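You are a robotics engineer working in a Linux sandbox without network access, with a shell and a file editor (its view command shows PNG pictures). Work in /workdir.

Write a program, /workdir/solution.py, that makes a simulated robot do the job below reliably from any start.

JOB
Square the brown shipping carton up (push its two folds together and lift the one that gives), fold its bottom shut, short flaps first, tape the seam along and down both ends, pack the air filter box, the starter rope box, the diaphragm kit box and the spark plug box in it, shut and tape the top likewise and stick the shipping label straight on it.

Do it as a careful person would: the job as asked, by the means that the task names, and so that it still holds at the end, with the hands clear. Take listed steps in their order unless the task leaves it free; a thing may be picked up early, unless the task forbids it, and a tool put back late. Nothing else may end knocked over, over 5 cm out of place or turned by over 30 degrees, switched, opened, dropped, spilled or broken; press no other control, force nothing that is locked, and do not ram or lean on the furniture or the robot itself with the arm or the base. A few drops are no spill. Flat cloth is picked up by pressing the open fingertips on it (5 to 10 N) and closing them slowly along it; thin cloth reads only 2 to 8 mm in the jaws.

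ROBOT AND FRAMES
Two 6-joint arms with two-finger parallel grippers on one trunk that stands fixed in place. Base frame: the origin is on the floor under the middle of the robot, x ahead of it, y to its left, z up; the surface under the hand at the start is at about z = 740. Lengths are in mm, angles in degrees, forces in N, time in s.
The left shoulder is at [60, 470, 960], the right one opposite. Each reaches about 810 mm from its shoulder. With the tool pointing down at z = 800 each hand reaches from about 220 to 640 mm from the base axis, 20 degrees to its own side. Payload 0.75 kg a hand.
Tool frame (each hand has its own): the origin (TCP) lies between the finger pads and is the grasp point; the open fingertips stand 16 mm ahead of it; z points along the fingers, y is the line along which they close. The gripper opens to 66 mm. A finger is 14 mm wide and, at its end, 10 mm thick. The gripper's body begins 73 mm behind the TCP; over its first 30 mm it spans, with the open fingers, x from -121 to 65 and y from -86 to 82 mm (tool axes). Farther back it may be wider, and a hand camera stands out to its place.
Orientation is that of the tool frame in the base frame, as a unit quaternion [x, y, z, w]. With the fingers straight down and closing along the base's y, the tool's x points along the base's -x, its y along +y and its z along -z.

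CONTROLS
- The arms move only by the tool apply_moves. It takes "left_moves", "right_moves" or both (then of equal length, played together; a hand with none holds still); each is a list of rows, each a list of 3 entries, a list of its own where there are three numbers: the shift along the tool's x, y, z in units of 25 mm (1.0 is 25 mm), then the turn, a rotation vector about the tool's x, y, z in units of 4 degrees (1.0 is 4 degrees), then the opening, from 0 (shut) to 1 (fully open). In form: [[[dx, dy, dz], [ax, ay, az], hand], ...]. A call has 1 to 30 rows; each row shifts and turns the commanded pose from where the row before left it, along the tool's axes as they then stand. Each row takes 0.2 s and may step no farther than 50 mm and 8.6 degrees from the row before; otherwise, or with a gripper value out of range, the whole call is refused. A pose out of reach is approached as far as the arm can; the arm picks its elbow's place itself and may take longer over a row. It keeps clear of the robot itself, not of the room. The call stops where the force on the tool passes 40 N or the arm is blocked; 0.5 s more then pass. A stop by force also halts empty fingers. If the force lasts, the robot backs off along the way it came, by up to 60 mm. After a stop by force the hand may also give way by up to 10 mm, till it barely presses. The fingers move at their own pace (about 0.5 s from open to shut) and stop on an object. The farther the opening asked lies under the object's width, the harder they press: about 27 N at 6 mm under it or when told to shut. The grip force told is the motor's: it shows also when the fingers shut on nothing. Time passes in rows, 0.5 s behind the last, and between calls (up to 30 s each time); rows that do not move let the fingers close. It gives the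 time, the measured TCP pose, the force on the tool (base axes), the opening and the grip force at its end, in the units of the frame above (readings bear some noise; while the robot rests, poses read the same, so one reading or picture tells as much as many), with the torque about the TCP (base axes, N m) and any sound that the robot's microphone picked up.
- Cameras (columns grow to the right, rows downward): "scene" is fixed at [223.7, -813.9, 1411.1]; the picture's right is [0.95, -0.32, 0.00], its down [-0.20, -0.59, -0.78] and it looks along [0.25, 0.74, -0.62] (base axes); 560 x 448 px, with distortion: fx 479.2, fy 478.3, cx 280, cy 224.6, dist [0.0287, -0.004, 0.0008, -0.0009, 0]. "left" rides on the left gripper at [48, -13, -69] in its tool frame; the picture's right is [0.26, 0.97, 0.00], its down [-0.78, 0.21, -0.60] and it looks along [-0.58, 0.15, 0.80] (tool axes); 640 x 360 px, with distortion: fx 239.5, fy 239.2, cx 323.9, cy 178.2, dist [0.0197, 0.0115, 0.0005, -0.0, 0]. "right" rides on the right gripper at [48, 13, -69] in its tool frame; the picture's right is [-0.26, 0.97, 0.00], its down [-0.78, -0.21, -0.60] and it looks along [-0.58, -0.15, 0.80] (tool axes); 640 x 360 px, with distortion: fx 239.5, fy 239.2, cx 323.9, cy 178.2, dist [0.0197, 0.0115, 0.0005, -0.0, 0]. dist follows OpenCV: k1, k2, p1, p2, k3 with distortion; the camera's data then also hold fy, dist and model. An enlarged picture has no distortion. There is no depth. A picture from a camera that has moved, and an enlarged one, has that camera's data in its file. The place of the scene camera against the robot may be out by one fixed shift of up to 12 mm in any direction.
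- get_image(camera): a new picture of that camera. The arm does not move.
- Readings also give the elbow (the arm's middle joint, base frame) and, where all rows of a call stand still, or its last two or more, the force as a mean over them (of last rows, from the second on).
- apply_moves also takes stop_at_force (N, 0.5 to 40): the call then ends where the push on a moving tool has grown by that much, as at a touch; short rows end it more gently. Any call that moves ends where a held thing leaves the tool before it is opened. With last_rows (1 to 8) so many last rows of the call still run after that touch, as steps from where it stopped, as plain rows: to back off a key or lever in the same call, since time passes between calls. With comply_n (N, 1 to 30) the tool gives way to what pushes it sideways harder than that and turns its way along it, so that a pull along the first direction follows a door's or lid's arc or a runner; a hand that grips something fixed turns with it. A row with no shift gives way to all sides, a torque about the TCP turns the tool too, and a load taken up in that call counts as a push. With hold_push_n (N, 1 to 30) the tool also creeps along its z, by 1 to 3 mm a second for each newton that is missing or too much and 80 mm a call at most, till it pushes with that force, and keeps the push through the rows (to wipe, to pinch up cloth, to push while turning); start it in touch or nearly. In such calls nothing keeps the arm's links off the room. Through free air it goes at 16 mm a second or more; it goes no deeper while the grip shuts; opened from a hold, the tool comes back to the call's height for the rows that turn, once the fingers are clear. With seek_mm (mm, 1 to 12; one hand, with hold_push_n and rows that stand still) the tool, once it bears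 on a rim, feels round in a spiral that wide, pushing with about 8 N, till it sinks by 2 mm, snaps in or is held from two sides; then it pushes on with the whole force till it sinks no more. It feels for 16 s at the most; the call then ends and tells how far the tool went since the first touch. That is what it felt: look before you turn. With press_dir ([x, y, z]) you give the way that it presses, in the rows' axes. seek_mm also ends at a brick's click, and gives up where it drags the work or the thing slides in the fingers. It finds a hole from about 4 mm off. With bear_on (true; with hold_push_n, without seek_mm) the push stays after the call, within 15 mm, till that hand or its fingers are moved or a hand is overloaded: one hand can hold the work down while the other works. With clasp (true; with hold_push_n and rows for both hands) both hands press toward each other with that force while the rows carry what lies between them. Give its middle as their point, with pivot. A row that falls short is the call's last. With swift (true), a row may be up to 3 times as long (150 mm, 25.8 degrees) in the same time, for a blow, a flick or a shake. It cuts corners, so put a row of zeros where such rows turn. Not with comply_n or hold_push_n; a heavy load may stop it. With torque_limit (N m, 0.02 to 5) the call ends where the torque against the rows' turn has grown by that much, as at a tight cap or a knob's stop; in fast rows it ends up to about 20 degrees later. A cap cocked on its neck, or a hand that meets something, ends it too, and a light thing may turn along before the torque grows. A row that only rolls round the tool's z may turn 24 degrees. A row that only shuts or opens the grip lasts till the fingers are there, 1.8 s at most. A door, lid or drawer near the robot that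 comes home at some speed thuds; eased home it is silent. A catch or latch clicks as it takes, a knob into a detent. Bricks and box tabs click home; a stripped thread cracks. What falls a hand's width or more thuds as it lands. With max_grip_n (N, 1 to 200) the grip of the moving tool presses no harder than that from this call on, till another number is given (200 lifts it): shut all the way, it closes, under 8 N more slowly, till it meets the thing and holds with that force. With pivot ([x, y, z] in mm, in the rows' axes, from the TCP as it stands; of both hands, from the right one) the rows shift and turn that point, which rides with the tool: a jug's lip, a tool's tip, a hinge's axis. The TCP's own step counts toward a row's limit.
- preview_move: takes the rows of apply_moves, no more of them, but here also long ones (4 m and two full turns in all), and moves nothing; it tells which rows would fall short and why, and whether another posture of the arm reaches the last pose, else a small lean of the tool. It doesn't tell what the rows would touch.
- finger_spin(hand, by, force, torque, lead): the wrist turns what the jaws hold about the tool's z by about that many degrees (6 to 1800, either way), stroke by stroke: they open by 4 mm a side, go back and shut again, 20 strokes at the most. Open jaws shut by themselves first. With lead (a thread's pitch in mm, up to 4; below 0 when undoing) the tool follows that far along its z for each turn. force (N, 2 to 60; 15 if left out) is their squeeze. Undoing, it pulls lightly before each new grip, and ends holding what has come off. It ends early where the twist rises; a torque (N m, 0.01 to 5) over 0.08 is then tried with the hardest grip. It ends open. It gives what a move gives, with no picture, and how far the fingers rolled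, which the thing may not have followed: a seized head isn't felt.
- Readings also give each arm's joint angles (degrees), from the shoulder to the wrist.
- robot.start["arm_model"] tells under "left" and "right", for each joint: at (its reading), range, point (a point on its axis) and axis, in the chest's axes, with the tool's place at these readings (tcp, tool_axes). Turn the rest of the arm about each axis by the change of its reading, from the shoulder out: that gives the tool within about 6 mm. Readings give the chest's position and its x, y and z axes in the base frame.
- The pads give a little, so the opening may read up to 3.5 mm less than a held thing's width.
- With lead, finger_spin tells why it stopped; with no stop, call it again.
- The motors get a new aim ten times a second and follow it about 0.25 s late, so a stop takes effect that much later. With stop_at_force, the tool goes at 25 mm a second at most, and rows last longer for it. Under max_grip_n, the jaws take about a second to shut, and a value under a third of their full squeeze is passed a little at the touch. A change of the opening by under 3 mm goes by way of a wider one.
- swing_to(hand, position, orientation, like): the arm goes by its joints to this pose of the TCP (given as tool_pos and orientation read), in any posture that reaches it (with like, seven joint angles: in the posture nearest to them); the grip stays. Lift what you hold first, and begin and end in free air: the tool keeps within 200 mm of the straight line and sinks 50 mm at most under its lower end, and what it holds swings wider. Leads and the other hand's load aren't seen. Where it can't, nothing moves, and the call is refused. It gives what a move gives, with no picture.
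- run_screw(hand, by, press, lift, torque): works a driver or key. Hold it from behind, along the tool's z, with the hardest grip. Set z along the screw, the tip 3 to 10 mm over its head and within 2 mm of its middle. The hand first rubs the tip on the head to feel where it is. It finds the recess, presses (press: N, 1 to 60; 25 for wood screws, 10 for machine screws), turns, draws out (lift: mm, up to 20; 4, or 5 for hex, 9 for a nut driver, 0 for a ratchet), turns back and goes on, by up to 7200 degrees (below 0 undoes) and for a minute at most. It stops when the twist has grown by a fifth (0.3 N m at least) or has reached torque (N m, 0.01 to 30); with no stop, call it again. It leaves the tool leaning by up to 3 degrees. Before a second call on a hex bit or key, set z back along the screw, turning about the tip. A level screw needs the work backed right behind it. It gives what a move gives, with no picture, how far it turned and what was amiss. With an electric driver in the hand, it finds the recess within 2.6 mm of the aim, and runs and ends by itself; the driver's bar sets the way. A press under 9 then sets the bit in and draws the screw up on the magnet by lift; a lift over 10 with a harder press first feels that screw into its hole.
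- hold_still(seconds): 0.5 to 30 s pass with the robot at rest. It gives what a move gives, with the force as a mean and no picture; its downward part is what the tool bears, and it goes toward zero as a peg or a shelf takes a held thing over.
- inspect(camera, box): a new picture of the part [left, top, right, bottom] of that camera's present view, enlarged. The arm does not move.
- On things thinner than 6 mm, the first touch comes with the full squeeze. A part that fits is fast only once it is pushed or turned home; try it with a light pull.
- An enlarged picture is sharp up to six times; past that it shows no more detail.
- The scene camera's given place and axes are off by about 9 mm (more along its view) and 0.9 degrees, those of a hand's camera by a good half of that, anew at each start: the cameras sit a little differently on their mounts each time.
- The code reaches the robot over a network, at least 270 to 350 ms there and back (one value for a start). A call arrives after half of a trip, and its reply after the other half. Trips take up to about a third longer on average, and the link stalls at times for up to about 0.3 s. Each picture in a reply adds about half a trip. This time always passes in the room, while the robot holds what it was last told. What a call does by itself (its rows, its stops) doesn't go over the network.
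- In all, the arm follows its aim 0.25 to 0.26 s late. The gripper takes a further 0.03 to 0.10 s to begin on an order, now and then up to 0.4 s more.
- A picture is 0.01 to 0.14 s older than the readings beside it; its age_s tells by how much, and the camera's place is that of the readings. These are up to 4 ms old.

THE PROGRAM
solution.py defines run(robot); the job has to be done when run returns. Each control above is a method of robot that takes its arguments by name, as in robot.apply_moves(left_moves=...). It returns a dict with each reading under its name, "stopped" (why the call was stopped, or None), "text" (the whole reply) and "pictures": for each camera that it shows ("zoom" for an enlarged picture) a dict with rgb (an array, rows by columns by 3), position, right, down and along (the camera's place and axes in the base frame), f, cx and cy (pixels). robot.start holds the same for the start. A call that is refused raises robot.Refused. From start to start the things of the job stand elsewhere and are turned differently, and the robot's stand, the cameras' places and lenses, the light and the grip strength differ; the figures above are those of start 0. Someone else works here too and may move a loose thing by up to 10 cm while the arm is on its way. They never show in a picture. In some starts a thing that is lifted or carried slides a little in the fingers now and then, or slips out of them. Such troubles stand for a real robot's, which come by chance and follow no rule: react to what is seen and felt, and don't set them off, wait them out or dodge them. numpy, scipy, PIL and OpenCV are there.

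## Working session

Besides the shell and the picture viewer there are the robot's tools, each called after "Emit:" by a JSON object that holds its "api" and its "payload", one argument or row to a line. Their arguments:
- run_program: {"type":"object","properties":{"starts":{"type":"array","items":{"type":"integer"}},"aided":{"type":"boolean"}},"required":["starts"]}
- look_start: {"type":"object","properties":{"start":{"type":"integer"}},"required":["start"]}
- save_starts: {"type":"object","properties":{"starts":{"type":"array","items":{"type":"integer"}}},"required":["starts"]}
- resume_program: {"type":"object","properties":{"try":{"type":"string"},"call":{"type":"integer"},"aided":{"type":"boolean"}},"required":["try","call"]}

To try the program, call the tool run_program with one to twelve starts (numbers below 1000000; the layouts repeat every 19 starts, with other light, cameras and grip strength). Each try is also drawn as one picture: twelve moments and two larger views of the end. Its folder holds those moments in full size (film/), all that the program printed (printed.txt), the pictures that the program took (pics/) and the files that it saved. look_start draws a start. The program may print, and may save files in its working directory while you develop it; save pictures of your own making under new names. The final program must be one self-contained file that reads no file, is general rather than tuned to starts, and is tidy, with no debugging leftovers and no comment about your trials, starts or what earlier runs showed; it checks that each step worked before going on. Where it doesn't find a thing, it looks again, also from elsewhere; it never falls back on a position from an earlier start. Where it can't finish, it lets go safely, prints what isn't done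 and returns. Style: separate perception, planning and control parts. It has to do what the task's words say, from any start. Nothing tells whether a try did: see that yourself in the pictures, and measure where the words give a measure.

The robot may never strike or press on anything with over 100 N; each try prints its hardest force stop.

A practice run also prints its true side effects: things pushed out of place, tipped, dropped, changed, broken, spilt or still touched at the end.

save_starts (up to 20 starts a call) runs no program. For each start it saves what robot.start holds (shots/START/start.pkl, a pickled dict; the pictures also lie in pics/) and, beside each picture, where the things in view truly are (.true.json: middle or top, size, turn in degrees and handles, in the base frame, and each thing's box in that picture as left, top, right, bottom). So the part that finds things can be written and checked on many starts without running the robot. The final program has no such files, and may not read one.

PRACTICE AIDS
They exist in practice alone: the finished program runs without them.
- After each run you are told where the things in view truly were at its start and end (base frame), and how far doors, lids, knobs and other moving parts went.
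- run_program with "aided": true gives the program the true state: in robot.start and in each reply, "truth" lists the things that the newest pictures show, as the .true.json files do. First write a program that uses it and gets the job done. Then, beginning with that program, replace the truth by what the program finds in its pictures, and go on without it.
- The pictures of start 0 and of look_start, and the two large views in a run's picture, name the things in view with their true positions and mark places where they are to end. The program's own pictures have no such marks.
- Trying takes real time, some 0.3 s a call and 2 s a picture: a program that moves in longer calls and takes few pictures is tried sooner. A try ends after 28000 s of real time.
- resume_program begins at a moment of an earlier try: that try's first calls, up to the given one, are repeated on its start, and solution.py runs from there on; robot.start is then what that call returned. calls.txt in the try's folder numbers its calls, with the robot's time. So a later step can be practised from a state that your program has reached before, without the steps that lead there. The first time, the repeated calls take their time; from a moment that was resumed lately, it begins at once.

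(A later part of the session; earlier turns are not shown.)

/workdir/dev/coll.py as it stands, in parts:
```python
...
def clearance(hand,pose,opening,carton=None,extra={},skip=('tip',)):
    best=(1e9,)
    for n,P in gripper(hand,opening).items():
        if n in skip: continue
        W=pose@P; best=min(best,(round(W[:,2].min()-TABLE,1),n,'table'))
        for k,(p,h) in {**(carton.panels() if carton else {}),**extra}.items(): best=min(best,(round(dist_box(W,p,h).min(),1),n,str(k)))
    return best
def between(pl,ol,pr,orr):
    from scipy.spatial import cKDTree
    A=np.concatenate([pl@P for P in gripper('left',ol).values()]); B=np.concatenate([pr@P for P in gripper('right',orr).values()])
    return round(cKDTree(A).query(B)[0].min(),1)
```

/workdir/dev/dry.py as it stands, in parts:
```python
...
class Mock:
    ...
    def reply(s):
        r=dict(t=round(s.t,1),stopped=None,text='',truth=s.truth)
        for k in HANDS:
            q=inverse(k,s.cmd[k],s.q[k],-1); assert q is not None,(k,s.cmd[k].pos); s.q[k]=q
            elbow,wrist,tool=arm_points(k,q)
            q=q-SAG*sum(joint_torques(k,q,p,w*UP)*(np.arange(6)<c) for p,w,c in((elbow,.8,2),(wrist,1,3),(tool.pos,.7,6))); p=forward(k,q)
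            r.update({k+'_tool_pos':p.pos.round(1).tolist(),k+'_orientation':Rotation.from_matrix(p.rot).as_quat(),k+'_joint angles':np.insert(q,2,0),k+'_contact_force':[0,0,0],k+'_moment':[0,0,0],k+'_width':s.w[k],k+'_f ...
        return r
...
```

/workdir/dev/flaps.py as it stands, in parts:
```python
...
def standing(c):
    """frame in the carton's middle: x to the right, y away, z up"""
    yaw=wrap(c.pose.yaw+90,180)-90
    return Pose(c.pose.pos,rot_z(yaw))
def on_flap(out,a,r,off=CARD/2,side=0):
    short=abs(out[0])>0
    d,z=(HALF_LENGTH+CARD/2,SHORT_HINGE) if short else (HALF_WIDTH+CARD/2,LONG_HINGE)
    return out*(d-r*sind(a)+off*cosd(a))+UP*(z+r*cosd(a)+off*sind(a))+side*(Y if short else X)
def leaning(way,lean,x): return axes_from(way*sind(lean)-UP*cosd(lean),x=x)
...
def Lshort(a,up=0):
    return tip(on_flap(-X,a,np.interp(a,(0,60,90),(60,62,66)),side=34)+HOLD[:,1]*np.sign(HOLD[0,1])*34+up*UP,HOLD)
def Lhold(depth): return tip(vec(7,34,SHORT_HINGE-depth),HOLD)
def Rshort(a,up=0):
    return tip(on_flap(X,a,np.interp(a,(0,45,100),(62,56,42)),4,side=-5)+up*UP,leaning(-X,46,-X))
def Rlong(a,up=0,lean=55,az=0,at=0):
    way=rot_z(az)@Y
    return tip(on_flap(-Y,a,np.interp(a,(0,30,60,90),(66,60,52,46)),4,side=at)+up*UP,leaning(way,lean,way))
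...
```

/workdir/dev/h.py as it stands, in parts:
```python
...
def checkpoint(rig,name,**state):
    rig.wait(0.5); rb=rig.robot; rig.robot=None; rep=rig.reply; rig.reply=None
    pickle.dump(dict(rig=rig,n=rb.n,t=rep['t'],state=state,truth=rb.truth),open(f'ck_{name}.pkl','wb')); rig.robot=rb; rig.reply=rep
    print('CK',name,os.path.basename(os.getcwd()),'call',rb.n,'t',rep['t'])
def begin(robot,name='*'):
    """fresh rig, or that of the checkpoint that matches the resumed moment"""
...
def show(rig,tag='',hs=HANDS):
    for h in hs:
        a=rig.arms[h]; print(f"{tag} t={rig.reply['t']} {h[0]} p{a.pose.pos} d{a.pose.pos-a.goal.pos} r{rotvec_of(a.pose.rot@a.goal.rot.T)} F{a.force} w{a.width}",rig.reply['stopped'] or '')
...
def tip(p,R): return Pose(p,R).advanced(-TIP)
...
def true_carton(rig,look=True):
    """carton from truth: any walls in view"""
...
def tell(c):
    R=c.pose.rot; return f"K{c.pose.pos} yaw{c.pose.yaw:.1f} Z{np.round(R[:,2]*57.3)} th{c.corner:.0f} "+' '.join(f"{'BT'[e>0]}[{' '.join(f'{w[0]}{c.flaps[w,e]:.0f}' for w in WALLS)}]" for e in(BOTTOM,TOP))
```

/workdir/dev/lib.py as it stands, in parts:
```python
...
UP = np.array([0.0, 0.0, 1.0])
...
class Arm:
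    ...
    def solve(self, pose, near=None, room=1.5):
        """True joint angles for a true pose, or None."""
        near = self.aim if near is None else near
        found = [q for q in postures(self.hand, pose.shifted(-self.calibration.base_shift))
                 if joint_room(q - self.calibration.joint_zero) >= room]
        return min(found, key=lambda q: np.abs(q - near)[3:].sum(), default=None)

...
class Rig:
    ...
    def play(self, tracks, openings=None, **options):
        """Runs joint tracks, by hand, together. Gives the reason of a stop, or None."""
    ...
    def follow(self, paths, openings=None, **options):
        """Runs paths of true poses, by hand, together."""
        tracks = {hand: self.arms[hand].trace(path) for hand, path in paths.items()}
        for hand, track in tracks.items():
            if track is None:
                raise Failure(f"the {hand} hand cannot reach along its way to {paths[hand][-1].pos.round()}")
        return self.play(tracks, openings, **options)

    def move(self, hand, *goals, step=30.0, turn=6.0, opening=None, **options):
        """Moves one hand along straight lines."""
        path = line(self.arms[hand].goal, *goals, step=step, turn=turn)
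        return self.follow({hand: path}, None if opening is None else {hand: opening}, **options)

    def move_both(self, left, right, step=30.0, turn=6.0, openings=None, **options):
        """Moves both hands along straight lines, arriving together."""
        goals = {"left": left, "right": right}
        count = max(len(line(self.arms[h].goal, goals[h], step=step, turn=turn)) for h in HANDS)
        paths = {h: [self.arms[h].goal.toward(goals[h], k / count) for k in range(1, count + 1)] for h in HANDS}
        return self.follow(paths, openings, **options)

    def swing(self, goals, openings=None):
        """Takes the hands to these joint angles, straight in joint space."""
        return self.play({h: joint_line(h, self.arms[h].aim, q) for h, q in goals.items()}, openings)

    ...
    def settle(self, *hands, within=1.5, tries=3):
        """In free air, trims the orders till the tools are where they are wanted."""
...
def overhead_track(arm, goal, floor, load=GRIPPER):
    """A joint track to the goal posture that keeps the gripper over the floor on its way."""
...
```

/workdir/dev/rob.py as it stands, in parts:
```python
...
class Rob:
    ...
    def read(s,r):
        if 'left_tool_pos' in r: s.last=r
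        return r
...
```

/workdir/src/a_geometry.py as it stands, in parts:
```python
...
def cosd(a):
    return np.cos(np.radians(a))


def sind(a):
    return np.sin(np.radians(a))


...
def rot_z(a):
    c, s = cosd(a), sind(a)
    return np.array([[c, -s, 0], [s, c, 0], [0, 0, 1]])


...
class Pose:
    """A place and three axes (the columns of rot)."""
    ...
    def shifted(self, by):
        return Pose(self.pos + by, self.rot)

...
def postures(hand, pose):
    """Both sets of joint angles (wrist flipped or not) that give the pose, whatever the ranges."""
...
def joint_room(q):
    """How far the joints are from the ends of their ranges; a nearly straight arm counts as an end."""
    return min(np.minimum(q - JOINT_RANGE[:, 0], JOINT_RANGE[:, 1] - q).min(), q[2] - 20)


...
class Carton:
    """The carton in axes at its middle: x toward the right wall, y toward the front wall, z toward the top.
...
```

Emit:
{"api": "resume_program", "payload": {
  "try": "028_start14",
  "call": 156,
  "aided": true
}}

```text
start 14: the program ran to its end; ended at 410 s after 48 calls; force stops 0; side effects: parcel back is still touched; parcel left bottom is still touched; parcel back bottom is still touched; parcel front bottom is still touched; picture: runs/031_start14/film.png
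truly, at the start (base frame, mm): brown shipping carton middle [405.0, 55.0, 742.0], turned -90.0 degrees; air filter box middle [289.0, 320.0, 757.0], turned -90.0 degrees; brown shipping carton inside top [360.0, 55.0, 818.0], turned -90.0 degrees; starter rope box middle [523.0, 217.0, 755.0], turned -177.0 degrees; diaphragm kit box middle [615.0, 103.0, 751.0], turned -94.0 degrees; spark plug box middle [427.0, 308.0, 753.0], turned 22.0 degrees; shipping label middle [605.0, -170.0, 815.0], turned -90.0 degrees; brown shipping carton back bottom flap middle [316.0, -95.0, 751.0], turned to 0.0 degrees (shut 90.0, open 0.0); brown shipping carton back wall middle [405.0, -95.0, 751.0], turned to 178.0 degrees (shut 90.0, open 0.0); brown shipping carton back top flap middle [494.0, -95.0, 751.0], turned to 0.0 degrees (shut 90.0, open 0.0); brown shipping carton front bottom flap middle [316.0, 55.0, 742.0], turned to 0.0 degrees (shut 90.0, open 0.0); brown shipping carton left bottom flap middle [320.0, 90.0, 748.0], turned to 0.0 degrees (shut 90.0, open 0.0); brown shipping carton left wall middle [405.0, 90.0, 748.0], turned to 2.0 degrees (shut 90.0, open 0.0); brown shipping carton front top flap middle [494.0, 55.0, 742.0], turned to 0.0 degrees (shut 90.0, open 0.0); brown shipping carton left top flap middle [490.0, 90.0, 748.0], turned to 0.0 degrees (shut 90.0, open 0.0); red tape gun middle [449.0, -346.0, 769.0], turned 10.0 degrees
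truly, at the end (base frame, mm): brown shipping carton middle [316.0, 24.0, 862.0], turned -93.0 degrees; air filter box middle [307.0, 460.0, 757.0], turned 1.0 degrees; brown shipping carton inside top [392.0, 21.0, 909.0], turned -93.0 degrees; starter rope box middle [539.0, 451.0, 755.0], turned -180.0 degrees; diaphragm kit box middle [615.0, 103.0, 751.0], turned -94.0 degrees; spark plug box middle [417.0, 490.0, 753.0], turned 1.0 degrees; shipping label middle [605.0, -170.0, 815.0], turned -90.0 degrees; brown shipping carton left bottom flap middle [393.0, 91.0, 911.0], turned to 90.6 degrees (shut 90.0, open 0.0); brown shipping carton front bottom flap middle [351.0, 22.0, 924.0], turned to 74.2 degrees (shut 90.0, open 0.0); brown shipping carton back bottom flap middle [466.0, 11.0, 955.0], turned to 1.7 degrees (shut 90.0, open 0.0); brown shipping carton left wall middle [398.0, 129.0, 864.0], turned to 87.4 degrees (shut 90.0, open 0.0); brown shipping carton back wall middle [469.0, 11.0, 866.0], turned to 92.6 degrees (shut 90.0, open 0.0); brown shipping carton right bottom flap middle [390.0, -56.0, 913.0], turned to 88.0 degrees (shut 90.0, open 0.0); brown shipping carton left top flap middle [400.0, 129.0, 779.0], turned to -0.1 degrees (shut 90.0, open 0.0); brown shipping carton back top flap middle [473.0, 10.0, 778.0], turned to -2.2 degrees (shut 90.0, open 0.0); brown shipping carton right wall middle [388.0, -95.0, 864.0], turned to 87.4 degrees (shut 90.0, open 0.0)
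truly, parts that move: brown shipping carton back bottom flap turns from 90 (shut) to 0 (open) degrees: 0 at the start, -1.4 to 4.6 on the way, 1.7 at the end; brown shipping carton back wall turns from 90 (shut) to 0 (open) degrees: 178 at the start, 89.4 to 178 on the way, 92.6 at the end; brown shipping carton back top flap turns from 90 (shut) to 0 (open) degrees: 0 at the start, -2.2 to 2.3 on the way, -2.2 at the end; brown shipping carton front bottom flap turns from 90 (shut) to 0 (open) degrees: 0 at the start, -1.5 to 90.6 on the way, 74.2 at the end; brown shipping carton left bottom flap turns from 90 (shut) to 0 (open) degrees: 0 at the start, 0 to 111.3 on the way, 90.6 at the end; brown shipping carton left wall turns from 90 (shut) to 0 (open) degrees: 2 at the start, 2 to 90.6 on the way, 87.4 at the end; brown shipping carton front top flap turns from 90 (shut) to 0 (open) degrees: 0 at the start, -0.3 to 18.6 on the way, 18.6 at the end; brown shipping carton left top flap turns from 90 (shut) to 0 (open) degrees: 0 at the start, -0.1 to 0 on the way, -0.1 at the end
-3.9] 
shorts K[422.6  14.4 866.3] yaw-94.4 Z[  0.  -0. -57.] th87 B[l102 r97 f-2 b-1] T[l0 r-0 f2 b-2] [ 9.1 -6.   4.5] [1.1 2.1 6.4] 
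hold K[424.   14.2 866.3] yaw-94.5 Z[  0.  -0. -57.] th87 B[l111 r98 f-2 b-1] T[l0 r-0 f2 b-0] [-7.6  8.2  1.3] [1.8 1.4 5.6] 
right off K[423.7  13.5 866.2] yaw-94.2 Z[  0.   0. -57.] th88 B[l111 r93 f-2 b-1] T[l0 r-0 f2 b-0] [-5.2  7.4  2. ] [ 6.   3.  -0.3] 
ready K[423.8  12.8 866.4] yaw-94.2 Z[  0.   0. -57.] th88 B[l111 r92 f-1 b-1] T[l0 r-0 f2 b-0] [-1.8  4.5  4.2] [ 1.3  8.1 -1.4] 
CK hold 031_start14 call 175 t 376.9
near 15 K[424.3  13.1 866.3] yaw-94.3 Z[  0.   0. -57.] th87 B[l111 r93 f6 b-1] T[l0 r-0 f2 b-0] [-0.6  2.7  3.6] [-4.2 -8.2  0.1] 
near 30 K[426.5  14.6 866.2] yaw-94.7 Z[  0.   0. -57.] th87 B[l111 r93 f13 b-1] T[l0 r-0 f2 b2] [-2.3  5.3  1.3] [-5.6 -6.3  4.4] 
near 45 K[427.1  14.8 866.3] yaw-94.9 Z[  0.   0. -57.] th87 B[l111 r93 f24 b-1] T[l0 r-0 f2 b2] [-2.   4.4  2.3] [-3.5  1.2  8.5] 
near 65 K[427.2  14.8 866.4] yaw-94.9 Z[  0.   0. -57.] th87 B[l111 r93 f44 b-1] T[l0 r-0 f-0 b2] [-2.6  4.7  2.2] [-1.8  1.7 11.1] 
near 90 K[426.   14.3 866.4] yaw-95.0 Z[  0.   0. -57.] th87 B[l111 r93 f74 b-1] T[l0 r-0 f0 b1] [-3.2  4.8  3.2] [1.4 4.1 9.3] 
pressed K[424.9  13.2 866.4] yaw-95.0 Z[ -0.   0. -57.] th87 B[l111 r93 f91 b-1] T[l0 r-0 f1 b0] [-1.9  4.4  2.4] [ 1.2  2.5 11.8] 
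left off K[424.6  13.3 866.2] yaw-95.1 Z[ -0.   0. -57.] th87 B[l90 r90 f90 b-1] T[l0 r-0 f2 b0] [ 8.5 -7.2  2.8] [ 1.2  2.2 12.7] 
ready K[424.5  13.2 866.2] yaw-95.1 Z[ -0.  -0. -57.] th87 B[l90 r90 f90 b-1] T[l0 r-0 f2 b0] [ 0.5 -0.5  1.6] [ 1.   2.3 14.2] 
far 15 K[417.   13.7 866.1] yaw-95.1 Z[  0.  -0. -57.] th87 B[l90 r90 f90 b4] T[l0 r-0 f7 b0] [10.1 -7.2  2.5] [-0.3  2.4 11.5] 
far 45 K[400.2  15.3 864.5] yaw-95.0 Z[  1.  -0. -57.] th88 B[l90 r90 f90 b4] T[l0 r-0 f18 b-1] [ 8.3 -4.1  2.1] [ 1.1  1.9 11.3] 
far 90 K[394.9  17.  864.2] yaw-92.9 Z[  1.  -0. -57.] th87 B[l90 r90 f90 b2] T[l-0 r-0 f18 b-1] [ 5.4 -0.6  6.1] [-0.7  1.7 11.1] 
pressed K[392.9  17.4 864.2] yaw-92.4 Z[  1.  -0. -57.] th87 B[l90 r90 f90 b2] T[l-0 r-0 f19 b-1] [ 4.1  0.  10.6] [ 0.3  2.1 10.3] 
right off K[392.9  17.3 864.3] yaw-92.4 Z[  2.  -0. -57.] th87 B[l90 r88 f74 b2] T[l-0 r-0 f19 b-2] [ 3.9  0.2 12.3] [ 0.1  0.9 -2.7] 
 t=407.9 l p[439.7  86.8 929.8] d[ 9.7  9.6 -4.3] r[ 0.8 -0.8  1.2] F[ 3.9  0.2 12.3] w66.3 
 t=407.9 r p[329.2  21.4 990.2] d[-2.  -0.3 -0.1] r[ 0.3 -0.1  0.2] F[ 0.1  0.9 -2.7] w35.9 
CK shut 031_start14 call 204 t 409.7
```

```bash
cd /workdir; grep apply_moves runs/031_start14/log.txt | cut -c1-200 | sed 's/apply_moves {} //' | tail -24; ls runs/031_start14/film
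```

```text
#163 rows=[5] t=355.0 L[458.6, 19.6, 917.3] F[-7.6, 8.2, 1.3] w66.3 R[411.9, -58.5, 924.8] F[1.8, 1.4, 5.6] w0.2 stop=None
#165 rows=[9] t=358.1 L[457.9, 18.8, 917.2] F[-5.2, 7.4, 2.0] w65.7 R[410.9, -172.6, 992.9] F[6.0, 3.0, -0.3] w0.2 stop=None
#167 rows=[3] t=360.0 L[458.0, 18.6, 917.3] F[-4.6, 6.7, 2.5] w65.7 R[353.4, -191.6, 1013.8] F[4.6, 2.5, -0.3] w0.2 stop=None
#168 rows=[30] t=367.1 L[458.0, 18.3, 917.3] F[-3.8, 4.8, 2.4] w65.8 R[263.7, -138.0, 948.9] F[-1.3, -4.9, 0.0] w35.9 stop=None
#169 rows=[11] t=370.1 L[458.1, 18.2, 917.3] F[-3.3, 4.5, 2.7] w65.8 R[228.1, -61.3, 1002.0] F[1.8, -4.9, -0.8] w35.9 stop=None
#170 rows=[5] t=371.9 L[458.1, 18.2, 917.2] F[-1.9, 3.8, 3.4] w65.8 R[302.9, 24.7, 993.6] F[-1.6, -6.9, 0.0] w35.9 stop=None
#171 rows=[1] t=373.1 L[458.2, 18.2, 917.2] F[-1.6, 3.8, 3.0] w65.8 R[298.4, 29.3, 993.1] F[-1.6, -7.7, -0.9] w35.9 stop=None
#172 rows=[1] t=374.2 L[458.2, 18.1, 917.2] F[-2.7, 4.1, 1.8] w65.8 R[299.9, 27.4, 995.5] F[1.0, 8.2, -1.1] w35.9 stop=None
#173 rows=[1] t=375.2 L[458.2, 18.1, 917.2] F[-1.8, 4.5, 4.2] w65.8 R[299.7, 26.0, 993.6] F[1.3, 8.1, -1.4] w35.9 stop=None
#176 rows=[4] t=378.5 L[458.4, 18.3, 917.2] F[-0.6, 2.7, 3.6] w65.8 R[327.5, 28.4, 992.6] F[-4.2, -8.2, 0.1] w36.4 stop=None
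#178 rows=[2] t=380.2 L[460.3, 19.5, 917.2] F[-2.3, 5.3, 1.3] w65.8 R[337.5, 31.7, 989.3] F[-5.6, -6.3, 4.4] w36.4 stop=None
#180 rows=[2] t=381.9 L[460.8, 19.8, 917.3] F[-2.0, 4.4, 2.3] w65.8 R[349.0, 32.4, 982.1] F[-3.5, 1.2, 8.5] w36.2 stop=None
#182 rows=[2] t=383.6 L[461.0, 19.7, 917.4] F[-2.6, 4.7, 2.2] w65.8 R[362.0, 32.0, 969.0] F[-1.8, 1.7, 11.1] w36.0 stop=None
#184 rows=[3] t=385.6 L[460.0, 19.1, 917.3] F[-3.2, 4.8, 3.2] w65.8 R[371.2, 30.3, 947.9] F[1.4, 4.1, 9.3] w35.4 stop=None
#186 rows=[1] t=387.1 L[458.4, 17.8, 917.2] F[-1.9, 4.4, 2.4] w66.2 R[368.1, 27.0, 935.4] F[1.2, 2.5, 11.8] w35.9 stop=None
#188 rows=[12] t=390.8 L[454.6, 107.2, 1030.2] F[8.5, -7.2, 2.8] w66.3 R[368.2, 26.9, 935.5] F[1.2, 2.2, 12.7] w35.9 stop=None
#190 rows=[13] t=394.6 L[493.5, 77.1, 1037.7] F[-8.0, 4.6, -2.7] w66.3 R[368.2, 26.8, 935.5] F[0.6, 3.3, 13.6] w35.9 stop=None
#191 rows=[1] t=395.7 L[492.5, 76.3, 1039.3] F[10.1, -6.4, 2.9] w66.3 R[368.2, 26.8, 935.5] F[1.5, 2.1, 12.9] w35.9 stop=None
#192 rows=[4] t=397.4 L[492.7, 75.3, 990.3] F[0.5, -0.5, 1.6] w66.3 R[368.2, 26.8, 935.5] F[1.0, 2.3, 14.2] w35.9 stop=None
#194 rows=[4] t=399.5 L[465.3, 78.3, 993.1] F[10.1, -7.2, 2.5] w66.3 R[368.0, 26.7, 935.3] F[-0.3, 2.4, 11.5] w35.9 stop=None
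#196 rows=[4] t=401.6 L[447.8, 83.8, 980.0] F[8.3, -4.1, 2.1] w66.3 R[367.5, 26.2, 933.6] F[1.1, 1.9, 11.3] w35.9 stop=None
#198 rows=[5] t=403.9 L[443.6, 86.6, 943.5] F[5.4, -0.6, 6.1] w66.3 R[367.4, 26.2, 933.3] F[-0.7, 1.7, 11.1] w35.9 stop=None
#200 rows=[1] t=405.4 L[442.4, 89.7, 933.6] F[4.1, 0.0, 10.6] w66.3 R[367.4, 26.2, 933.3] F[0.3, 2.1, 10.3] w35.9 stop=None
#202 rows=[6] t=407.9 L[442.1, 90.0, 933.1] F[3.9, 0.2, 12.3] w66.3 R[322.6, 31.6, 994.7] F[0.1, 0.9, -2.7] w35.9 stop=None
00_339s.png
01_353s.png
02_355s.png
03_375s.png
04_381s.png
05_384s.png
06_386s.png
07_391s.png
08_400s.png
09_404s.png
10_406s.png
11_410s.png
```

View /workdir/runs/031_start14/film.png

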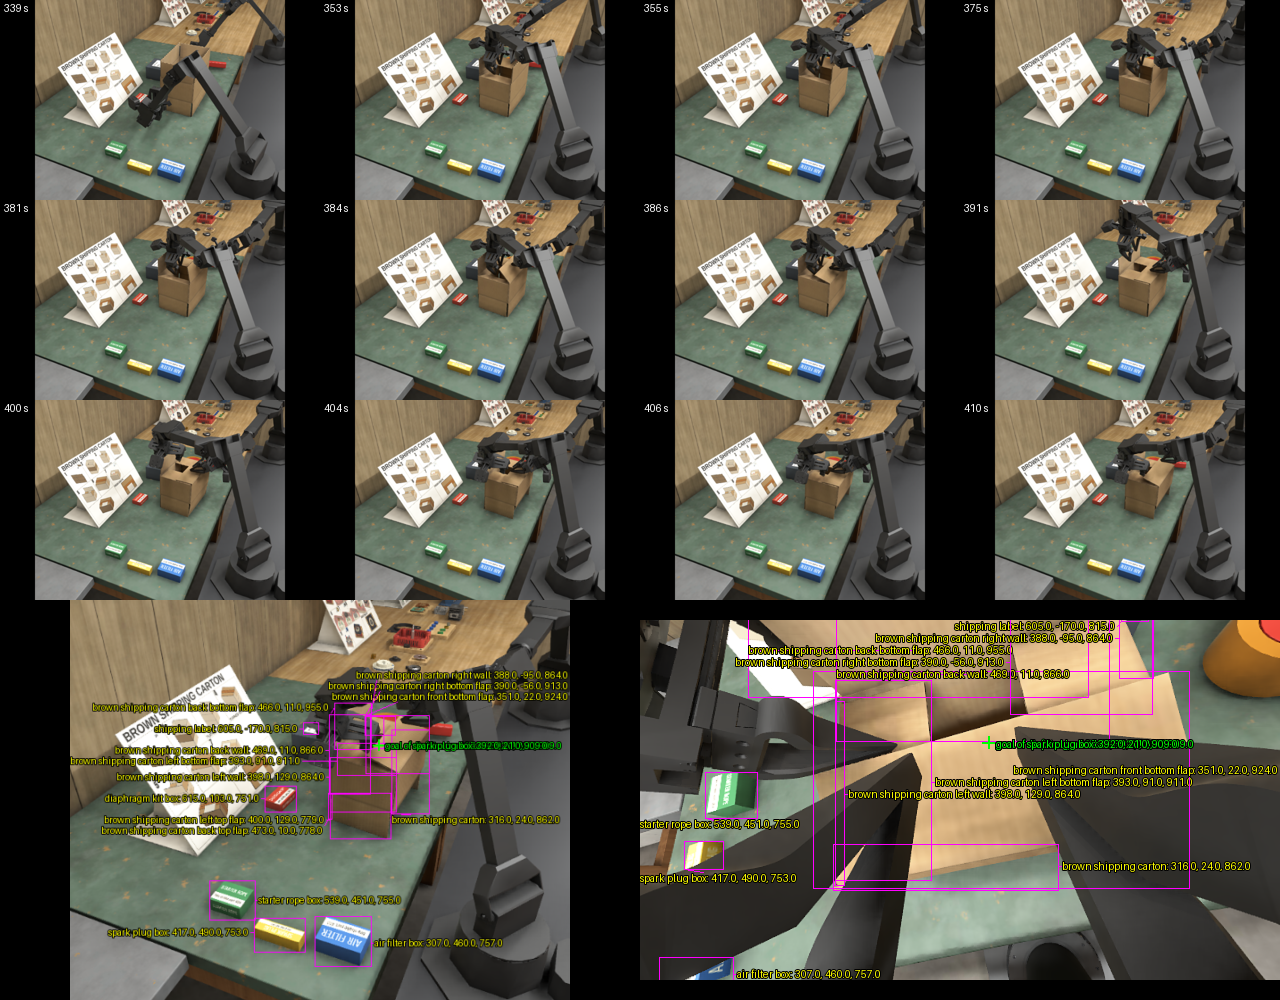

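```bash
cd /workdir/dev; python3 - <<'EOF'
s=open('flaps.py').read()
a=s.index('def Rlong')
s=s[:a]+'''def Rlong(a,up=0,lean=38,at=10,sx=-1):
    R=leaning(Y,lean,sx*X); upper=R[:,1]*np.sign(R[2,1])
    return tip(on_flap(-Y,a,np.interp(a,(0,30,60,90),(66,60,52,50)),np.interp(a,(0,50),(5.5,2)),side=at)+up*UP-33*upper,R)
def Llong(a,up=0,lean=40,at=-25,op=30):
    return tip(on_flap(Y,a,np.interp(a,(0,45,90),(64,62,76.75-op/2-2)),np.interp(a,(0,90),(2,4)),side=at)-Y*np.interp(a,(0,90),(op/2,op/2+2))+up*UP,leaning(X,lean,X))
'''
open('flaps.py','w').write(s)
EOF
cat > t.py <<'EOF'
from flaps import *
import coll
S=Pose((420,14,866.4),rot_z(-90))
def C(l=0,r=0,n=0,f=0): return Carton(S,90,{('left',1):l,('right',1):r,('back',1):n,('front',1):f})
def q(h,p): 
    return [np.round(x).astype(int).tolist() for x in postures(h,S@p) if joint_room(x)>0]
for sx in (-1,1):
  for a in(-10,20,45,60,90):
    c=C(100,100,a); p=Rlong(a,sx=sx); print(a,q('right',p),coll.clearance('right',S@p,66,c),coll.between(S@Lhold(14),66,S@p,66))
for a in(-10,20,45,60,90):
    c=C(90,90,90,a); p=Llong(a); print(a,q('left',p),coll.clearance('left',S@p,30,c),coll.between(S@p,30,S@Rlong(90),66))
EOF
python3 t.py | sed 's/np.float64//g'
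```

```text
-10 [[77, 28, 75, 141, -72, -2]] ((4.8), 'finger', "('back', 1)") 55.7
20 [[73, 30, 72, -39, 70, 174], [73, 30, 72, 141, -70, -6]] ((7.8), 'finger', "('back', 1)") 21.9
45 [[71, 32, 72, -39, 67, 174], [71, 32, 72, 141, -67, -6]] ((11.4), 'finger', "('back', 1)") 8.4
60 [[70, 33, 73, -40, 65, 175], [70, 33, 73, 140, -65, -5]] ((12.1), 'finger', "('back', 1)") 6.8
90 [[70, 35, 74, 139, -62, -3]] ((7.6), 'finger', 'back') 8.9
-10 [[77, 28, 75, -39, 72, -2]] ((4.8), 'finger', "('back', 1)") 55.7
20 [[73, 30, 72, -39, 70, -6], [73, 30, 72, 141, -70, 174]] ((7.8), 'finger', "('back', 1)") 21.9
45 [[71, 32, 72, -39, 67, -6], [71, 32, 72, 141, -67, 174]] ((11.4), 'finger', "('back', 1)") 8.4
60 [[70, 33, 73, -40, 65, -5], [70, 33, 73, 140, -65, 175]] ((12.1), 'finger', "('back', 1)") 6.8
90 [[70, 35, 74, -41, 62, -3]] ((7.6), 'finger', 'back') 8.9
-10 [[34, 36, 58, 36, 66, 115], [34, 36, 58, -144, -66, -65]] ((-1.5), 'finger', "('front', 1)") 78.0
20 [[36, 30, 69, 37, 60, 113], [36, 30, 69, -143, -60, -67]] ((1.4), 'finger', "('front', 1)") 57.4
45 [[38, 27, 77, 38, 55, 111], [38, 27, 77, -142, -55, -69]] ((2.8), 'finger', "('front', 1)") 36.4
60 [[38, 26, 81, 39, 53, 110], [38, 26, 81, -141, -53, -70]] ((3.7), 'finger', "('front', 1)") 26.4
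90 [[39, 26, 86, 42, 48, 105], [39, 26, 86, -138, -48, -75]] ((5.4), 'finger', "('back', 1)") 14.0
```

```bash
cd /workdir/dev; cat >> t.py <<'EOF'
print([coll.between(S@Llong(a),30,S@Rlong(90,sx=1),66) for a in (0,45,60,90)],[coll.between(S@Llong(a),30,S@Rlong(90,sx=1,at=30),66) for a in (0,45,60,90)],[coll.between(S@Lhold(14),66,S@Rlong(a,sx=1),66) for a in (0,45,60,90)])
EOF
python3 t.py | sed 's/np.float64//g' | tail -1
```

```text
[(72.2), (36.4), (26.4), (19.5)] [(86.1), (46.7), (36.4), (26.8)] [(44.3), (8.4), (6.8), (8.9)]
```

```bash
cd /workdir; sed -i 's/lean=38,at=10,sx=-1/lean=40,at=15,sx=1/; s/(66,60,52,50)/(66,60,50,48)/' dev/flaps.py
cat > solution.py <<'EOF'
import sys; sys.path.insert(0,'/workdir/dev')
from flaps import *
def run(robot):
    rig,st=begin(robot,'up'); F=st['flat']; T=vec(0,0,TIP)
    def see(tag):
        c=true_carton(rig); print(tag,tell(c),rig.left.force,rig.right.force,rig.reply['stopped'] or ''); return standing(c)
    S=see('start')
    def mv(h,*ps,**k): return rig.move(h,*[S@p for p in ps],**k)
    def arc(h,f,angs,**k): return rig.follow({h:[S@f(a,**k) for a in angs]})
    near={'left':vec(40,30,60,10,80,40),'right':vec(31,14,97,45,54,99)}
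    rig.play({h:overhead_track(rig.arms[h],rig.arms[h].solve(S@f(-15,35),near[h]),1020) for h,f in(('left',Lshort),('right',Rshort))},{'left':66,'right':0})
    rig.settle(*HANDS); rig.move_both(S@Lshort(-15),S@Rshort(-15),step=15)
    rig.follow({'left':[S@Lshort(a) for a in range(-5,106,10)],'right':[S@Rshort(a) for a in range(-5,106,10)]})
    mv('left',Lhold(18),step=5)
    mv('right',Rshort(105,20).shifted(X*20),Rshort(100,70).shifted(X*110),step=15); S=see('right off')
    mv('right',Rshort(100,90).shifted(vec(110,-100,0)),Rlong(-15).shifted(vec(100,-50,20)),opening=66); mv('right',Rlong(-15).shifted(-Y*30),Rlong(-15)); print(rig.right.aim)
    for angs in((-8,0,8,15,22,30),(38,45,55,65),(75,85,90)):
        a=angs[-1]; rig.right.push=(T,5*S.rot@vec(0,cosd(a-10),-sind(a-10)))
        arc('right',Rlong,angs); see(f'near {a}')
    rig.right.push=(T,-12*UP); arc('right',Rlong,[90]); see('pressed')
    mv('left',Lhold(-20),Lhold(-70).shifted(-X*40),Lhold(-100).shifted(-X*90),step=15); S=see('left off')
    checkpoint(rig,'near',flat=F,S=S)
    mv('left',Llong(-15,50),opening=36); mv('left',Llong(-15),step=15); print(rig.left.aim)
    for angs in((-8,0,8,15,22,30),(38,45,55,65),(75,85,90)):
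        a=angs[-1]; rig.left.push=(T,5*S.rot@vec(0,-cosd(a-10),-sind(a-10)))
        arc('left',Llong,angs,op=36); see(f'far {a}')
    rig.left.push=(T,-16*UP); arc('left',Llong,[90],op=36); see('pressed')
    rig.right.push=None; mv('right',Rlong(90,10).shifted(-Y*10),Rlong(90,60).shifted(-Y*50),step=15); S=see('right off'); show(rig)
    checkpoint(rig,'shut',flat=F,S=S)
EOF
cd dev; python3 dry.py 028_start14 up | cut -c1-150 | grep -v K
```

```text
resumed 028_start14/ck_up.pklTraceback (most recent call last):
  File "/workdir/dev/dry.py", line 30, in <module>
    m=Mock(d['rig'],d['t'],d['truth']); runpy.run_path('/workdir/solution.py')['run'](m); print('dry ok, t',round(m.t-d['t']),'call',d['n'])
                                        ~~~~~~~~~~~~~~~~~~~~~~~~~~~~~~~~~~~~~~~~~~~~~^^^
  File "/workdir/solution.py", line 16, in run
    mv('right',Rshort(100,90).shifted(vec(110,-100,0)),Rlong(-15).shifted(vec(100,-50,20)),opening=66); mv('right',Rlong(-15).shifted(-Y*30),Rlong(-15)); print(rig.right.aim)
    ~~^^^^^^^^^^^^^^^^^^^^^^^^^^^^^^^^^^^^^^^^^^^^^^^^^^^^^^^^^^^^^^^^^^^^^^^^^^^^^^^^^^^^^^^^^^^^^^^^
  File "/workdir/solution.py", line 8, in mv
    def mv(h,*ps,**k): return rig.move(h,*[S@p for p in ps],**k)
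                              ~~~~~~~~^^^^^^^^^^^^^^^^^^^^^^^^^^
  File "/workdir/dev/lib.py", line 675, in move
    return self.follow({hand: path}, None if opening is None else {hand: opening}, **options)
           ~~~~~~~~~~~^^^^^^^^^^^^^^^^^^^^^^^^^^^^^^^^^^^^^^^^^^^^^^^^^^^^^^^^^^^^^^^^^^^^^^^
  File "/workdir/dev/lib.py", line 669, in follow
    raise Failure(f"the {hand} hand cannot reach along its way to {paths[hand][-1].pos.round()}")
lib.Failure: the right hand cannot reach along its way to [233. -98. 991.]
```

```bash
cd /workdir; python3 - <<'EOF'
s=open('solution.py').read()
s=s.replace("mv('right',Rshort(100,90).shifted(vec(110,-100,0)),Rlong(-15).shifted(vec(100,-50,20)),opening=66);","mv('right',Rshort(100,110).shifted(vec(110,-20,0))); rig.swing({'right':rig.right.solve(S@Rlong(-15).shifted(vec(60,-50,40)),vec(70,30,70,-39,70,0))},{'right':66});")
open('solution.py','w').write(s)
EOF
cd dev; python3 dry.py 028_start14 up | cut -c1-150 | grep -v K
```

```text
resumed 028_start14/ck_up.pkl
[ 78.6  27.8  76.3 -41.5  72.6   1.4]
[ 33.5  38.3  54.4  35.9  67.6 114.3]
 t=391.2 l p[413.6  60.  891. ] d[ -6.9  10.8 -42.8] r[ 4.6  2.5 -1.1] F[0. 0. 0.] w36.0 
 t=391.2 r p[304.9   2.5 985.6] d[-0.3  1.4 15.1] r[ 1.6 -0.4 -0.1] F[0. 0. 0.] w66.0 
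dry ok, t 51 call 156
```

Emit:
{"api": "resume_program", "payload": {
  "try": "028_start14",
  "call": 156,
  "aided": true
}}

```text
start 14: the program crashed; ended at 380 s after 22 calls; force stops 0; side effects: parcel front bottom is still touched; picture: runs/032_start14/film.png
truly, at the start (base frame, mm): brown shipping carton middle [405.0, 55.0, 742.0], turned -90.0 degrees; air filter box middle [289.0, 320.0, 757.0], turned -90.0 degrees; brown shipping carton inside top [360.0, 55.0, 818.0], turned -90.0 degrees; starter rope box middle [523.0, 217.0, 755.0], turned -177.0 degrees; diaphragm kit box middle [615.0, 103.0, 751.0], turned -94.0 degrees; spark plug box middle [427.0, 308.0, 753.0], turned 22.0 degrees; shipping label middle [605.0, -170.0, 815.0], turned -90.0 degrees; brown shipping carton back bottom flap middle [316.0, -95.0, 751.0], turned to 0.0 degrees (shut 90.0, open 0.0); brown shipping carton back wall middle [405.0, -95.0, 751.0], turned to 178.0 degrees (shut 90.0, open 0.0); brown shipping carton back top flap middle [494.0, -95.0, 751.0], turned to 0.0 degrees (shut 90.0, open 0.0); brown shipping carton front bottom flap middle [316.0, 55.0, 742.0], turned to 0.0 degrees (shut 90.0, open 0.0); brown shipping carton left bottom flap middle [320.0, 90.0, 748.0], turned to 0.0 degrees (shut 90.0, open 0.0); brown shipping carton left wall middle [405.0, 90.0, 748.0], turned to 2.0 degrees (shut 90.0, open 0.0); brown shipping carton front top flap middle [494.0, 55.0, 742.0], turned to 0.0 degrees (shut 90.0, open 0.0); brown shipping carton left top flap middle [490.0, 90.0, 748.0], turned to 0.0 degrees (shut 90.0, open 0.0); red tape gun middle [449.0, -346.0, 769.0], turned 10.0 degrees
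truly, at the end (base frame, mm): brown shipping carton middle [354.0, 25.0, 866.0], turned -95.0 degrees; air filter box middle [307.0, 460.0, 757.0], turned 1.0 degrees; brown shipping carton inside top [430.0, 18.0, 911.0], turned -95.0 degrees; starter rope box middle [539.0, 451.0, 755.0], turned -180.0 degrees; diaphragm kit box middle [615.0, 103.0, 751.0], turned -94.0 degrees; spark plug box middle [417.0, 490.0, 753.0], turned 1.0 degrees; shipping label middle [605.0, -170.0, 815.0], turned -90.0 degrees; brown shipping carton front bottom flap middle [392.0, 21.0, 917.0], turned to 90.3 degrees (shut 90.0, open 0.0); brown shipping carton right bottom flap middle [425.0, -59.0, 913.0], turned to 90.0 degrees (shut 90.0, open 0.0); brown shipping carton left bottom flap middle [435.0, 88.0, 913.0], turned to 90.0 degrees (shut 90.0, open 0.0); brown shipping carton right wall middle [420.0, -97.0, 866.0], turned to 87.4 degrees (shut 90.0, open 0.0); brown shipping carton back bottom flap middle [507.0, 5.0, 955.0], turned to -1.4 degrees (shut 90.0, open 0.0); brown shipping carton front top flap middle [356.0, 25.0, 778.0], turned to 3.5 degrees (shut 90.0, open 0.0); brown shipping carton back wall middle [506.0, 5.0, 866.0], turned to 92.6 degrees (shut 90.0, open 0.0); brown shipping carton left wall middle [440.0, 126.0, 866.0], turned to 87.4 degrees (shut 90.0, open 0.0); brown shipping carton left top flap middle [440.0, 126.0, 781.0], turned to 0.0 degrees (shut 90.0, open 0.0)
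truly, parts that move: brown shipping carton back bottom flap turns from 90 (shut) to 0 (open) degrees: 0 at the start, -1.5 to 0 on the way, -1.4 at the end; brown shipping carton back wall turns from 90 (shut) to 0 (open) degrees: 178 at the start, 89.4 to 178 on the way, 92.6 at the end; brown shipping carton back top flap turns from 90 (shut) to 0 (open) degrees: 0 at the start, -0.2 to 5.4 on the way, 4.1 at the end; brown shipping carton front bottom flap turns from 90 (shut) to 0 (open) degrees: 0 at the start, -1.5 to 90.8 on the way, 90.3 at the end; brown shipping carton left bottom flap turns from 90 (shut) to 0 (open) degrees: 0 at the start, 0 to 112.3 on the way, 90 at the end; brown shipping carton left wall turns from 90 (shut) to 0 (open) degrees: 2 at the start, 2 to 90.6 on the way, 87.4 at the end; brown shipping carton front top flap turns from 90 (shut) to 0 (open) degrees: 0 at the start, 0 to 3.5 on the way, 3.5 at the end; brown shipping carton left top flap turns from 90 (shut) to 0 (open) degrees: 0 at the start, 0 to 0 on the way, 0 at the end
resumed 028_start14/ck_up.pkl
start K[418.   14.5 866.3] yaw-91.0 Z[ -0.   0. -57.] th91 B[l-0 r-0 f1 b0] T[l0 r-0 f0 b0] [ 4.3 -1.4 -4.5] [ 3.8  1.5 -3.9] 
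right off K[423.9  14.6 866.3] yaw-94.7 Z[  0.   0. -57.] th87 B[l112 r94 f-2 b-2] T[l0 r-0 f1 b-0] [-6.5  8.9  1.8] [ 4.7  2.5 -0.9] 
[ 78.5  31.5  70.2 -41.   76.7   2.4]
near 30 K[434.1  15.9 866.3] yaw-95.0 Z[ -0.   0. -57.] th87 B[l112 r94 f24 b-1] T[l0 r-0 f1 b5] [-0.5  3.2  2.2] [-5.4 -6.2  3.7] 
near 65 K[434.6  15.8 866.3] yaw-94.9 Z[ -0.   0. -57.] th87 B[l112 r94 f56 b-1] T[l0 r-0 f1 b5] [-2.4  3.9  2.1] [0.3 2.5 9.6] 
near 90 K[432.7  15.8 866.2] yaw-95.1 Z[ -0.   0. -57.] th87 B[l112 r94 f85 b-1] T[l0 r-0 f2 b4] [-0.7  2.5  4.3] [ 2.9  3.4 10. ] 
pressed K[431.   14.6 866.2] yaw-95.1 Z[ -0.   0. -57.] th87 B[l112 r95 f91 b-1] T[l0 r-0 f2 b4] [-0.7  2.5  4.7] [ 4.   3.7 13.3] 
left off K[430.   14.7 866.2] yaw-95.0 Z[ -0.  -0. -57.] th87 B[l90 r90 f90 b-1] T[l0 r-0 f4 b4] [ 7.3 -4.7  1.8] [ 1.  -1.7 16.2] 
CK near 032_start14 call 178 t 379.9
Traceback (most recent call last):
  File "solution.py", line 23, in run
    mv('left',Llong(-15,50),opening=36); mv('left',Llong(-15),step=15); print(rig.left.aim)
    ~~^^^^^^^^^^^^^^^^^^^^^^^^^^^^^^^^^
  File "solution.py", line 8, in mv
    def mv(h,*ps,**k): return rig.move(h,*[S@p for p in ps],**k)
                              ~~~~~~~~^^^^^^^^^^^^^^^^^^^^^^^^^^
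  File "/workdir/dev/lib.py", line 675, in move
    return self.follow({hand: path}, None if opening is None else {hand: opening}, **options)
           ~~~~~~~~~~~^^^^^^^^^^^^^^^^^^^^^^^^^^^^^^^^^^^^^^^^^^^^^^^^^^^^^^^^^^^^^^^^^^^^^^^
  File "/workdir/dev/lib.py", line 669, in follow
    raise Failure(f"the {hand} hand cannot reach along its way to {paths[hand][-1].pos.round()}")
lib.Failure: the left hand cannot reach along its way to [ 513.   43. 1041.]
```

```bash
cd /workdir; sed -i 's/def Llong(a,up=0,lean=40/def Llong(a,up=0,lean=46/' dev/flaps.py
cat > solution.py <<'EOF'
import sys; sys.path.insert(0,'/workdir/dev')
from flaps import *
def run(robot):
    rig,st=begin(robot,'near'); F=st['flat']; T=vec(0,0,TIP); S=st['S']
    def see(tag):
        c=true_carton(rig); print(tag,tell(c),rig.left.force,rig.right.force,rig.reply['stopped'] or ''); return standing(c)
    def mv(h,*ps,**k): return rig.move(h,*[S@p for p in ps],**k)
    def arc(h,f,angs,**k): return rig.follow({h:[S@f(a,**k) for a in angs]})
    mv('left',Llong(-15,40,op=36).shifted(-X*40),opening=36); mv('left',Llong(-15,op=36).shifted(-X*40),Llong(-15,op=36),step=15); print(rig.left.aim)
    for angs in((-8,0,8,15,22,30),(38,45,55,65),(75,85,90)):
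        a=angs[-1]; rig.left.push=(T,5*S.rot@vec(0,-cosd(a-10),-sind(a-10)))
        arc('left',Llong,angs,op=36); see(f'far {a}')
    rig.left.push=(T,-16*UP); arc('left',Llong,[90],op=36); see('pressed')
    rig.right.push=None; mv('right',Rlong(90,10).shifted(-Y*10),Rlong(90,60).shifted(-Y*50),step=15); S=see('right off'); show(rig)
    checkpoint(rig,'shut',flat=F,S=S)
EOF
cd dev; python3 dry.py 032_start14 near | cut -c1-150 | grep -v K
```

```text
resumed 032_start14/ck_near.pkl
[ 31.4  41.5  51.7  43.7  69.1 106.6]
 t=394.1 l p[427.   63.2 890.2] d[ -6.2  12.1 -42. ] r[ 4.7  1.9 -1.1] F[0. 0. 0.] w36.0 
 t=394.1 r p[313.3  12.3 982.9] d[-1.5  2.5 12.8] r[ 1.7 -0.4 -0.3] F[0. 0. 0.] w66.0 
dry ok, t 15 call 178
```

Emit:
{"api": "resume_program", "payload": {
  "try": "032_start14",
  "call": 178,
  "aided": true
}}

```text
start 14: the program ran to its end; ended at 398 s after 13 calls; force stops 0; side effects: parcel back bottom is still touched; parcel front bottom is still touched; picture: runs/033_start14/film.png
truly, at the start (base frame, mm): brown shipping carton middle [405.0, 55.0, 742.0], turned -90.0 degrees; air filter box middle [289.0, 320.0, 757.0], turned -90.0 degrees; brown shipping carton inside top [360.0, 55.0, 818.0], turned -90.0 degrees; starter rope box middle [523.0, 217.0, 755.0], turned -177.0 degrees; diaphragm kit box middle [615.0, 103.0, 751.0], turned -94.0 degrees; spark plug box middle [427.0, 308.0, 753.0], turned 22.0 degrees; shipping label middle [605.0, -170.0, 815.0], turned -90.0 degrees; brown shipping carton back bottom flap middle [316.0, -95.0, 751.0], turned to 0.0 degrees (shut 90.0, open 0.0); brown shipping carton back wall middle [405.0, -95.0, 751.0], turned to 178.0 degrees (shut 90.0, open 0.0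); brown shipping carton back top flap middle [494.0, -95.0, 751.0], turned to 0.0 degrees (shut 90.0, open 0.0); brown shipping carton front bottom flap middle [316.0, 55.0, 742.0], turned to 0.0 degrees (shut 90.0, open 0.0); brown shipping carton left bottom flap middle [320.0, 90.0, 748.0], turned to 0.0 degrees (shut 90.0, open 0.0); brown shipping carton left wall middle [405.0, 90.0, 748.0], turned to 2.0 degrees (shut 90.0, open 0.0); brown shipping carton front top flap middle [494.0, 55.0, 742.0], turned to 0.0 degrees (shut 90.0, open 0.0); brown shipping carton left top flap middle [490.0, 90.0, 748.0], turned to 0.0 degrees (shut 90.0, open 0.0); red tape gun middle [449.0, -346.0, 769.0], turned 10.0 degrees
truly, at the end (base frame, mm): brown shipping carton middle [342.0, 31.0, 865.0], turned -93.0 degrees; air filter box middle [307.0, 460.0, 757.0], turned 1.0 degrees; brown shipping carton inside top [418.0, 27.0, 910.0], turned -93.0 degrees; starter rope box middle [539.0, 451.0, 755.0], turned -180.0 degrees; diaphragm kit box middle [615.0, 103.0, 751.0], turned -94.0 degrees; spark plug box middle [417.0, 490.0, 753.0], turned 1.0 degrees; shipping label middle [605.0, -170.0, 815.0], turned -90.0 degrees; brown shipping carton back bottom flap middle [456.0, 18.0, 916.0], turned to 90.3 degrees (shut 90.0, open 0.0); brown shipping carton left bottom flap middle [420.0, 97.0, 912.0], turned to 90.0 degrees (shut 90.0, open 0.0); brown shipping carton front bottom flap middle [379.0, 29.0, 916.0], turned to 90.3 degrees (shut 90.0, open 0.0); brown shipping carton back wall middle [495.0, 17.0, 866.0], turned to 92.5 degrees (shut 90.0, open 0.0); brown shipping carton left wall middle [424.0, 135.0, 866.0], turned to 87.5 degrees (shut 90.0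, open 0.0); brown shipping carton back top flap middle [495.0, 17.0, 778.0], turned to 1.4 degrees (shut 90.0, open 0.0); brown shipping carton left top flap middle [425.0, 135.0, 781.0], turned to 0.0 degrees (shut 90.0, open 0.0); brown shipping carton front top flap middle [351.0, 30.0, 777.0], turned to 12.1 degrees (shut 90.0, open 0.0); brown shipping carton right top flap middle [413.0, -88.0, 781.0], turned to -0.0 degrees (shut 90.0, open 0.0)
truly, parts that move: brown shipping carton back bottom flap turns from 90 (shut) to 0 (open) degrees: 0 at the start, -1.5 to 90.3 on the way, 90.3 at the end; brown shipping carton back wall turns from 90 (shut) to 0 (open) degrees: 178 at the start, 89.4 to 178 on the way, 92.5 at the end; brown shipping carton back top flap turns from 90 (shut) to 0 (open) degrees: 0 at the start, 0 to 1.4 on the way, 1.4 at the end; brown shipping carton front bottom flap turns from 90 (shut) to 0 (open) degrees: 0 at the start, -1.5 to 90.8 on the way, 90.3 at the end; brown shipping carton left bottom flap turns from 90 (shut) to 0 (open) degrees: 0 at the start, 0 to 112.3 on the way, 90 at the end; brown shipping carton left wall turns from 90 (shut) to 0 (open) degrees: 2 at the start, 2 to 90.6 on the way, 87.5 at the end; brown shipping carton front top flap turns from 90 (shut) to 0 (open) degrees: 0 at the start, 0 to 14.2 on the way, 12.1 at the end; brown shipping carton left top flap turns from 90 (shut) to 0 (open) degrees: 0 at the start, 0 to 0 on the way, 0 at the end
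resumed 032_start14/ck_near.pkl
[ 31.4  41.5  51.7  43.7  69.1 106.6]
far 30 K[416.2  22.9 865.3] yaw-93.0 Z[  1.  -0. -57.] th87 B[l90 r90 f90 b13] T[l0 r-0 f13 b4] [14.  -6.6  1.6] [-5.3 -2.2 17.2] 
far 65 K[415.2  23.7 865.2] yaw-92.8 Z[  1.  -0. -57.] th88 B[l90 r90 f90 b43] T[l0 r-0 f14 b4] [ 5.6 -1.6  9.1] [-2.1  0.4 16.7] 
far 90 K[416.8  23.7 865.5] yaw-92.8 Z[  1.   0. -57.] th88 B[l90 r90 f90 b90] T[l0 r-0 f13 b1] [1.4 0.  8.7] [-1.6  1.1 16.2] 
pressed K[416.9  23.8 865.4] yaw-92.8 Z[  1.  -0. -57.] th88 B[l90 r90 f90 b90] T[l0 r-0 f13 b1] [ 1.2 -0.7 23.5] [-0.7  1.7 14. ] 
right off K[418.   23.7 865.6] yaw-92.9 Z[  1.   0. -57.] th88 B[l90 r90 f90 b90] T[l0 r-0 f12 b1] [ 0.3 -0.8 23.3] [ 1.   0.5 -3.3] 
 t=396.1 l p[431.8  49.9 933.2] d[-1.4 -1.2  1. ] r[-0.  -0.8 -0.9] F[ 0.3 -0.8 23.3] w36.0 
 t=396.1 r p[312.7   9.7 971.1] d[-2.1 -0.1  1. ] r[ 0.6 -0.2 -0.2] F[ 1.   0.5 -3.3] w65.9 
CK shut 033_start14 call 191 t 397.9
```

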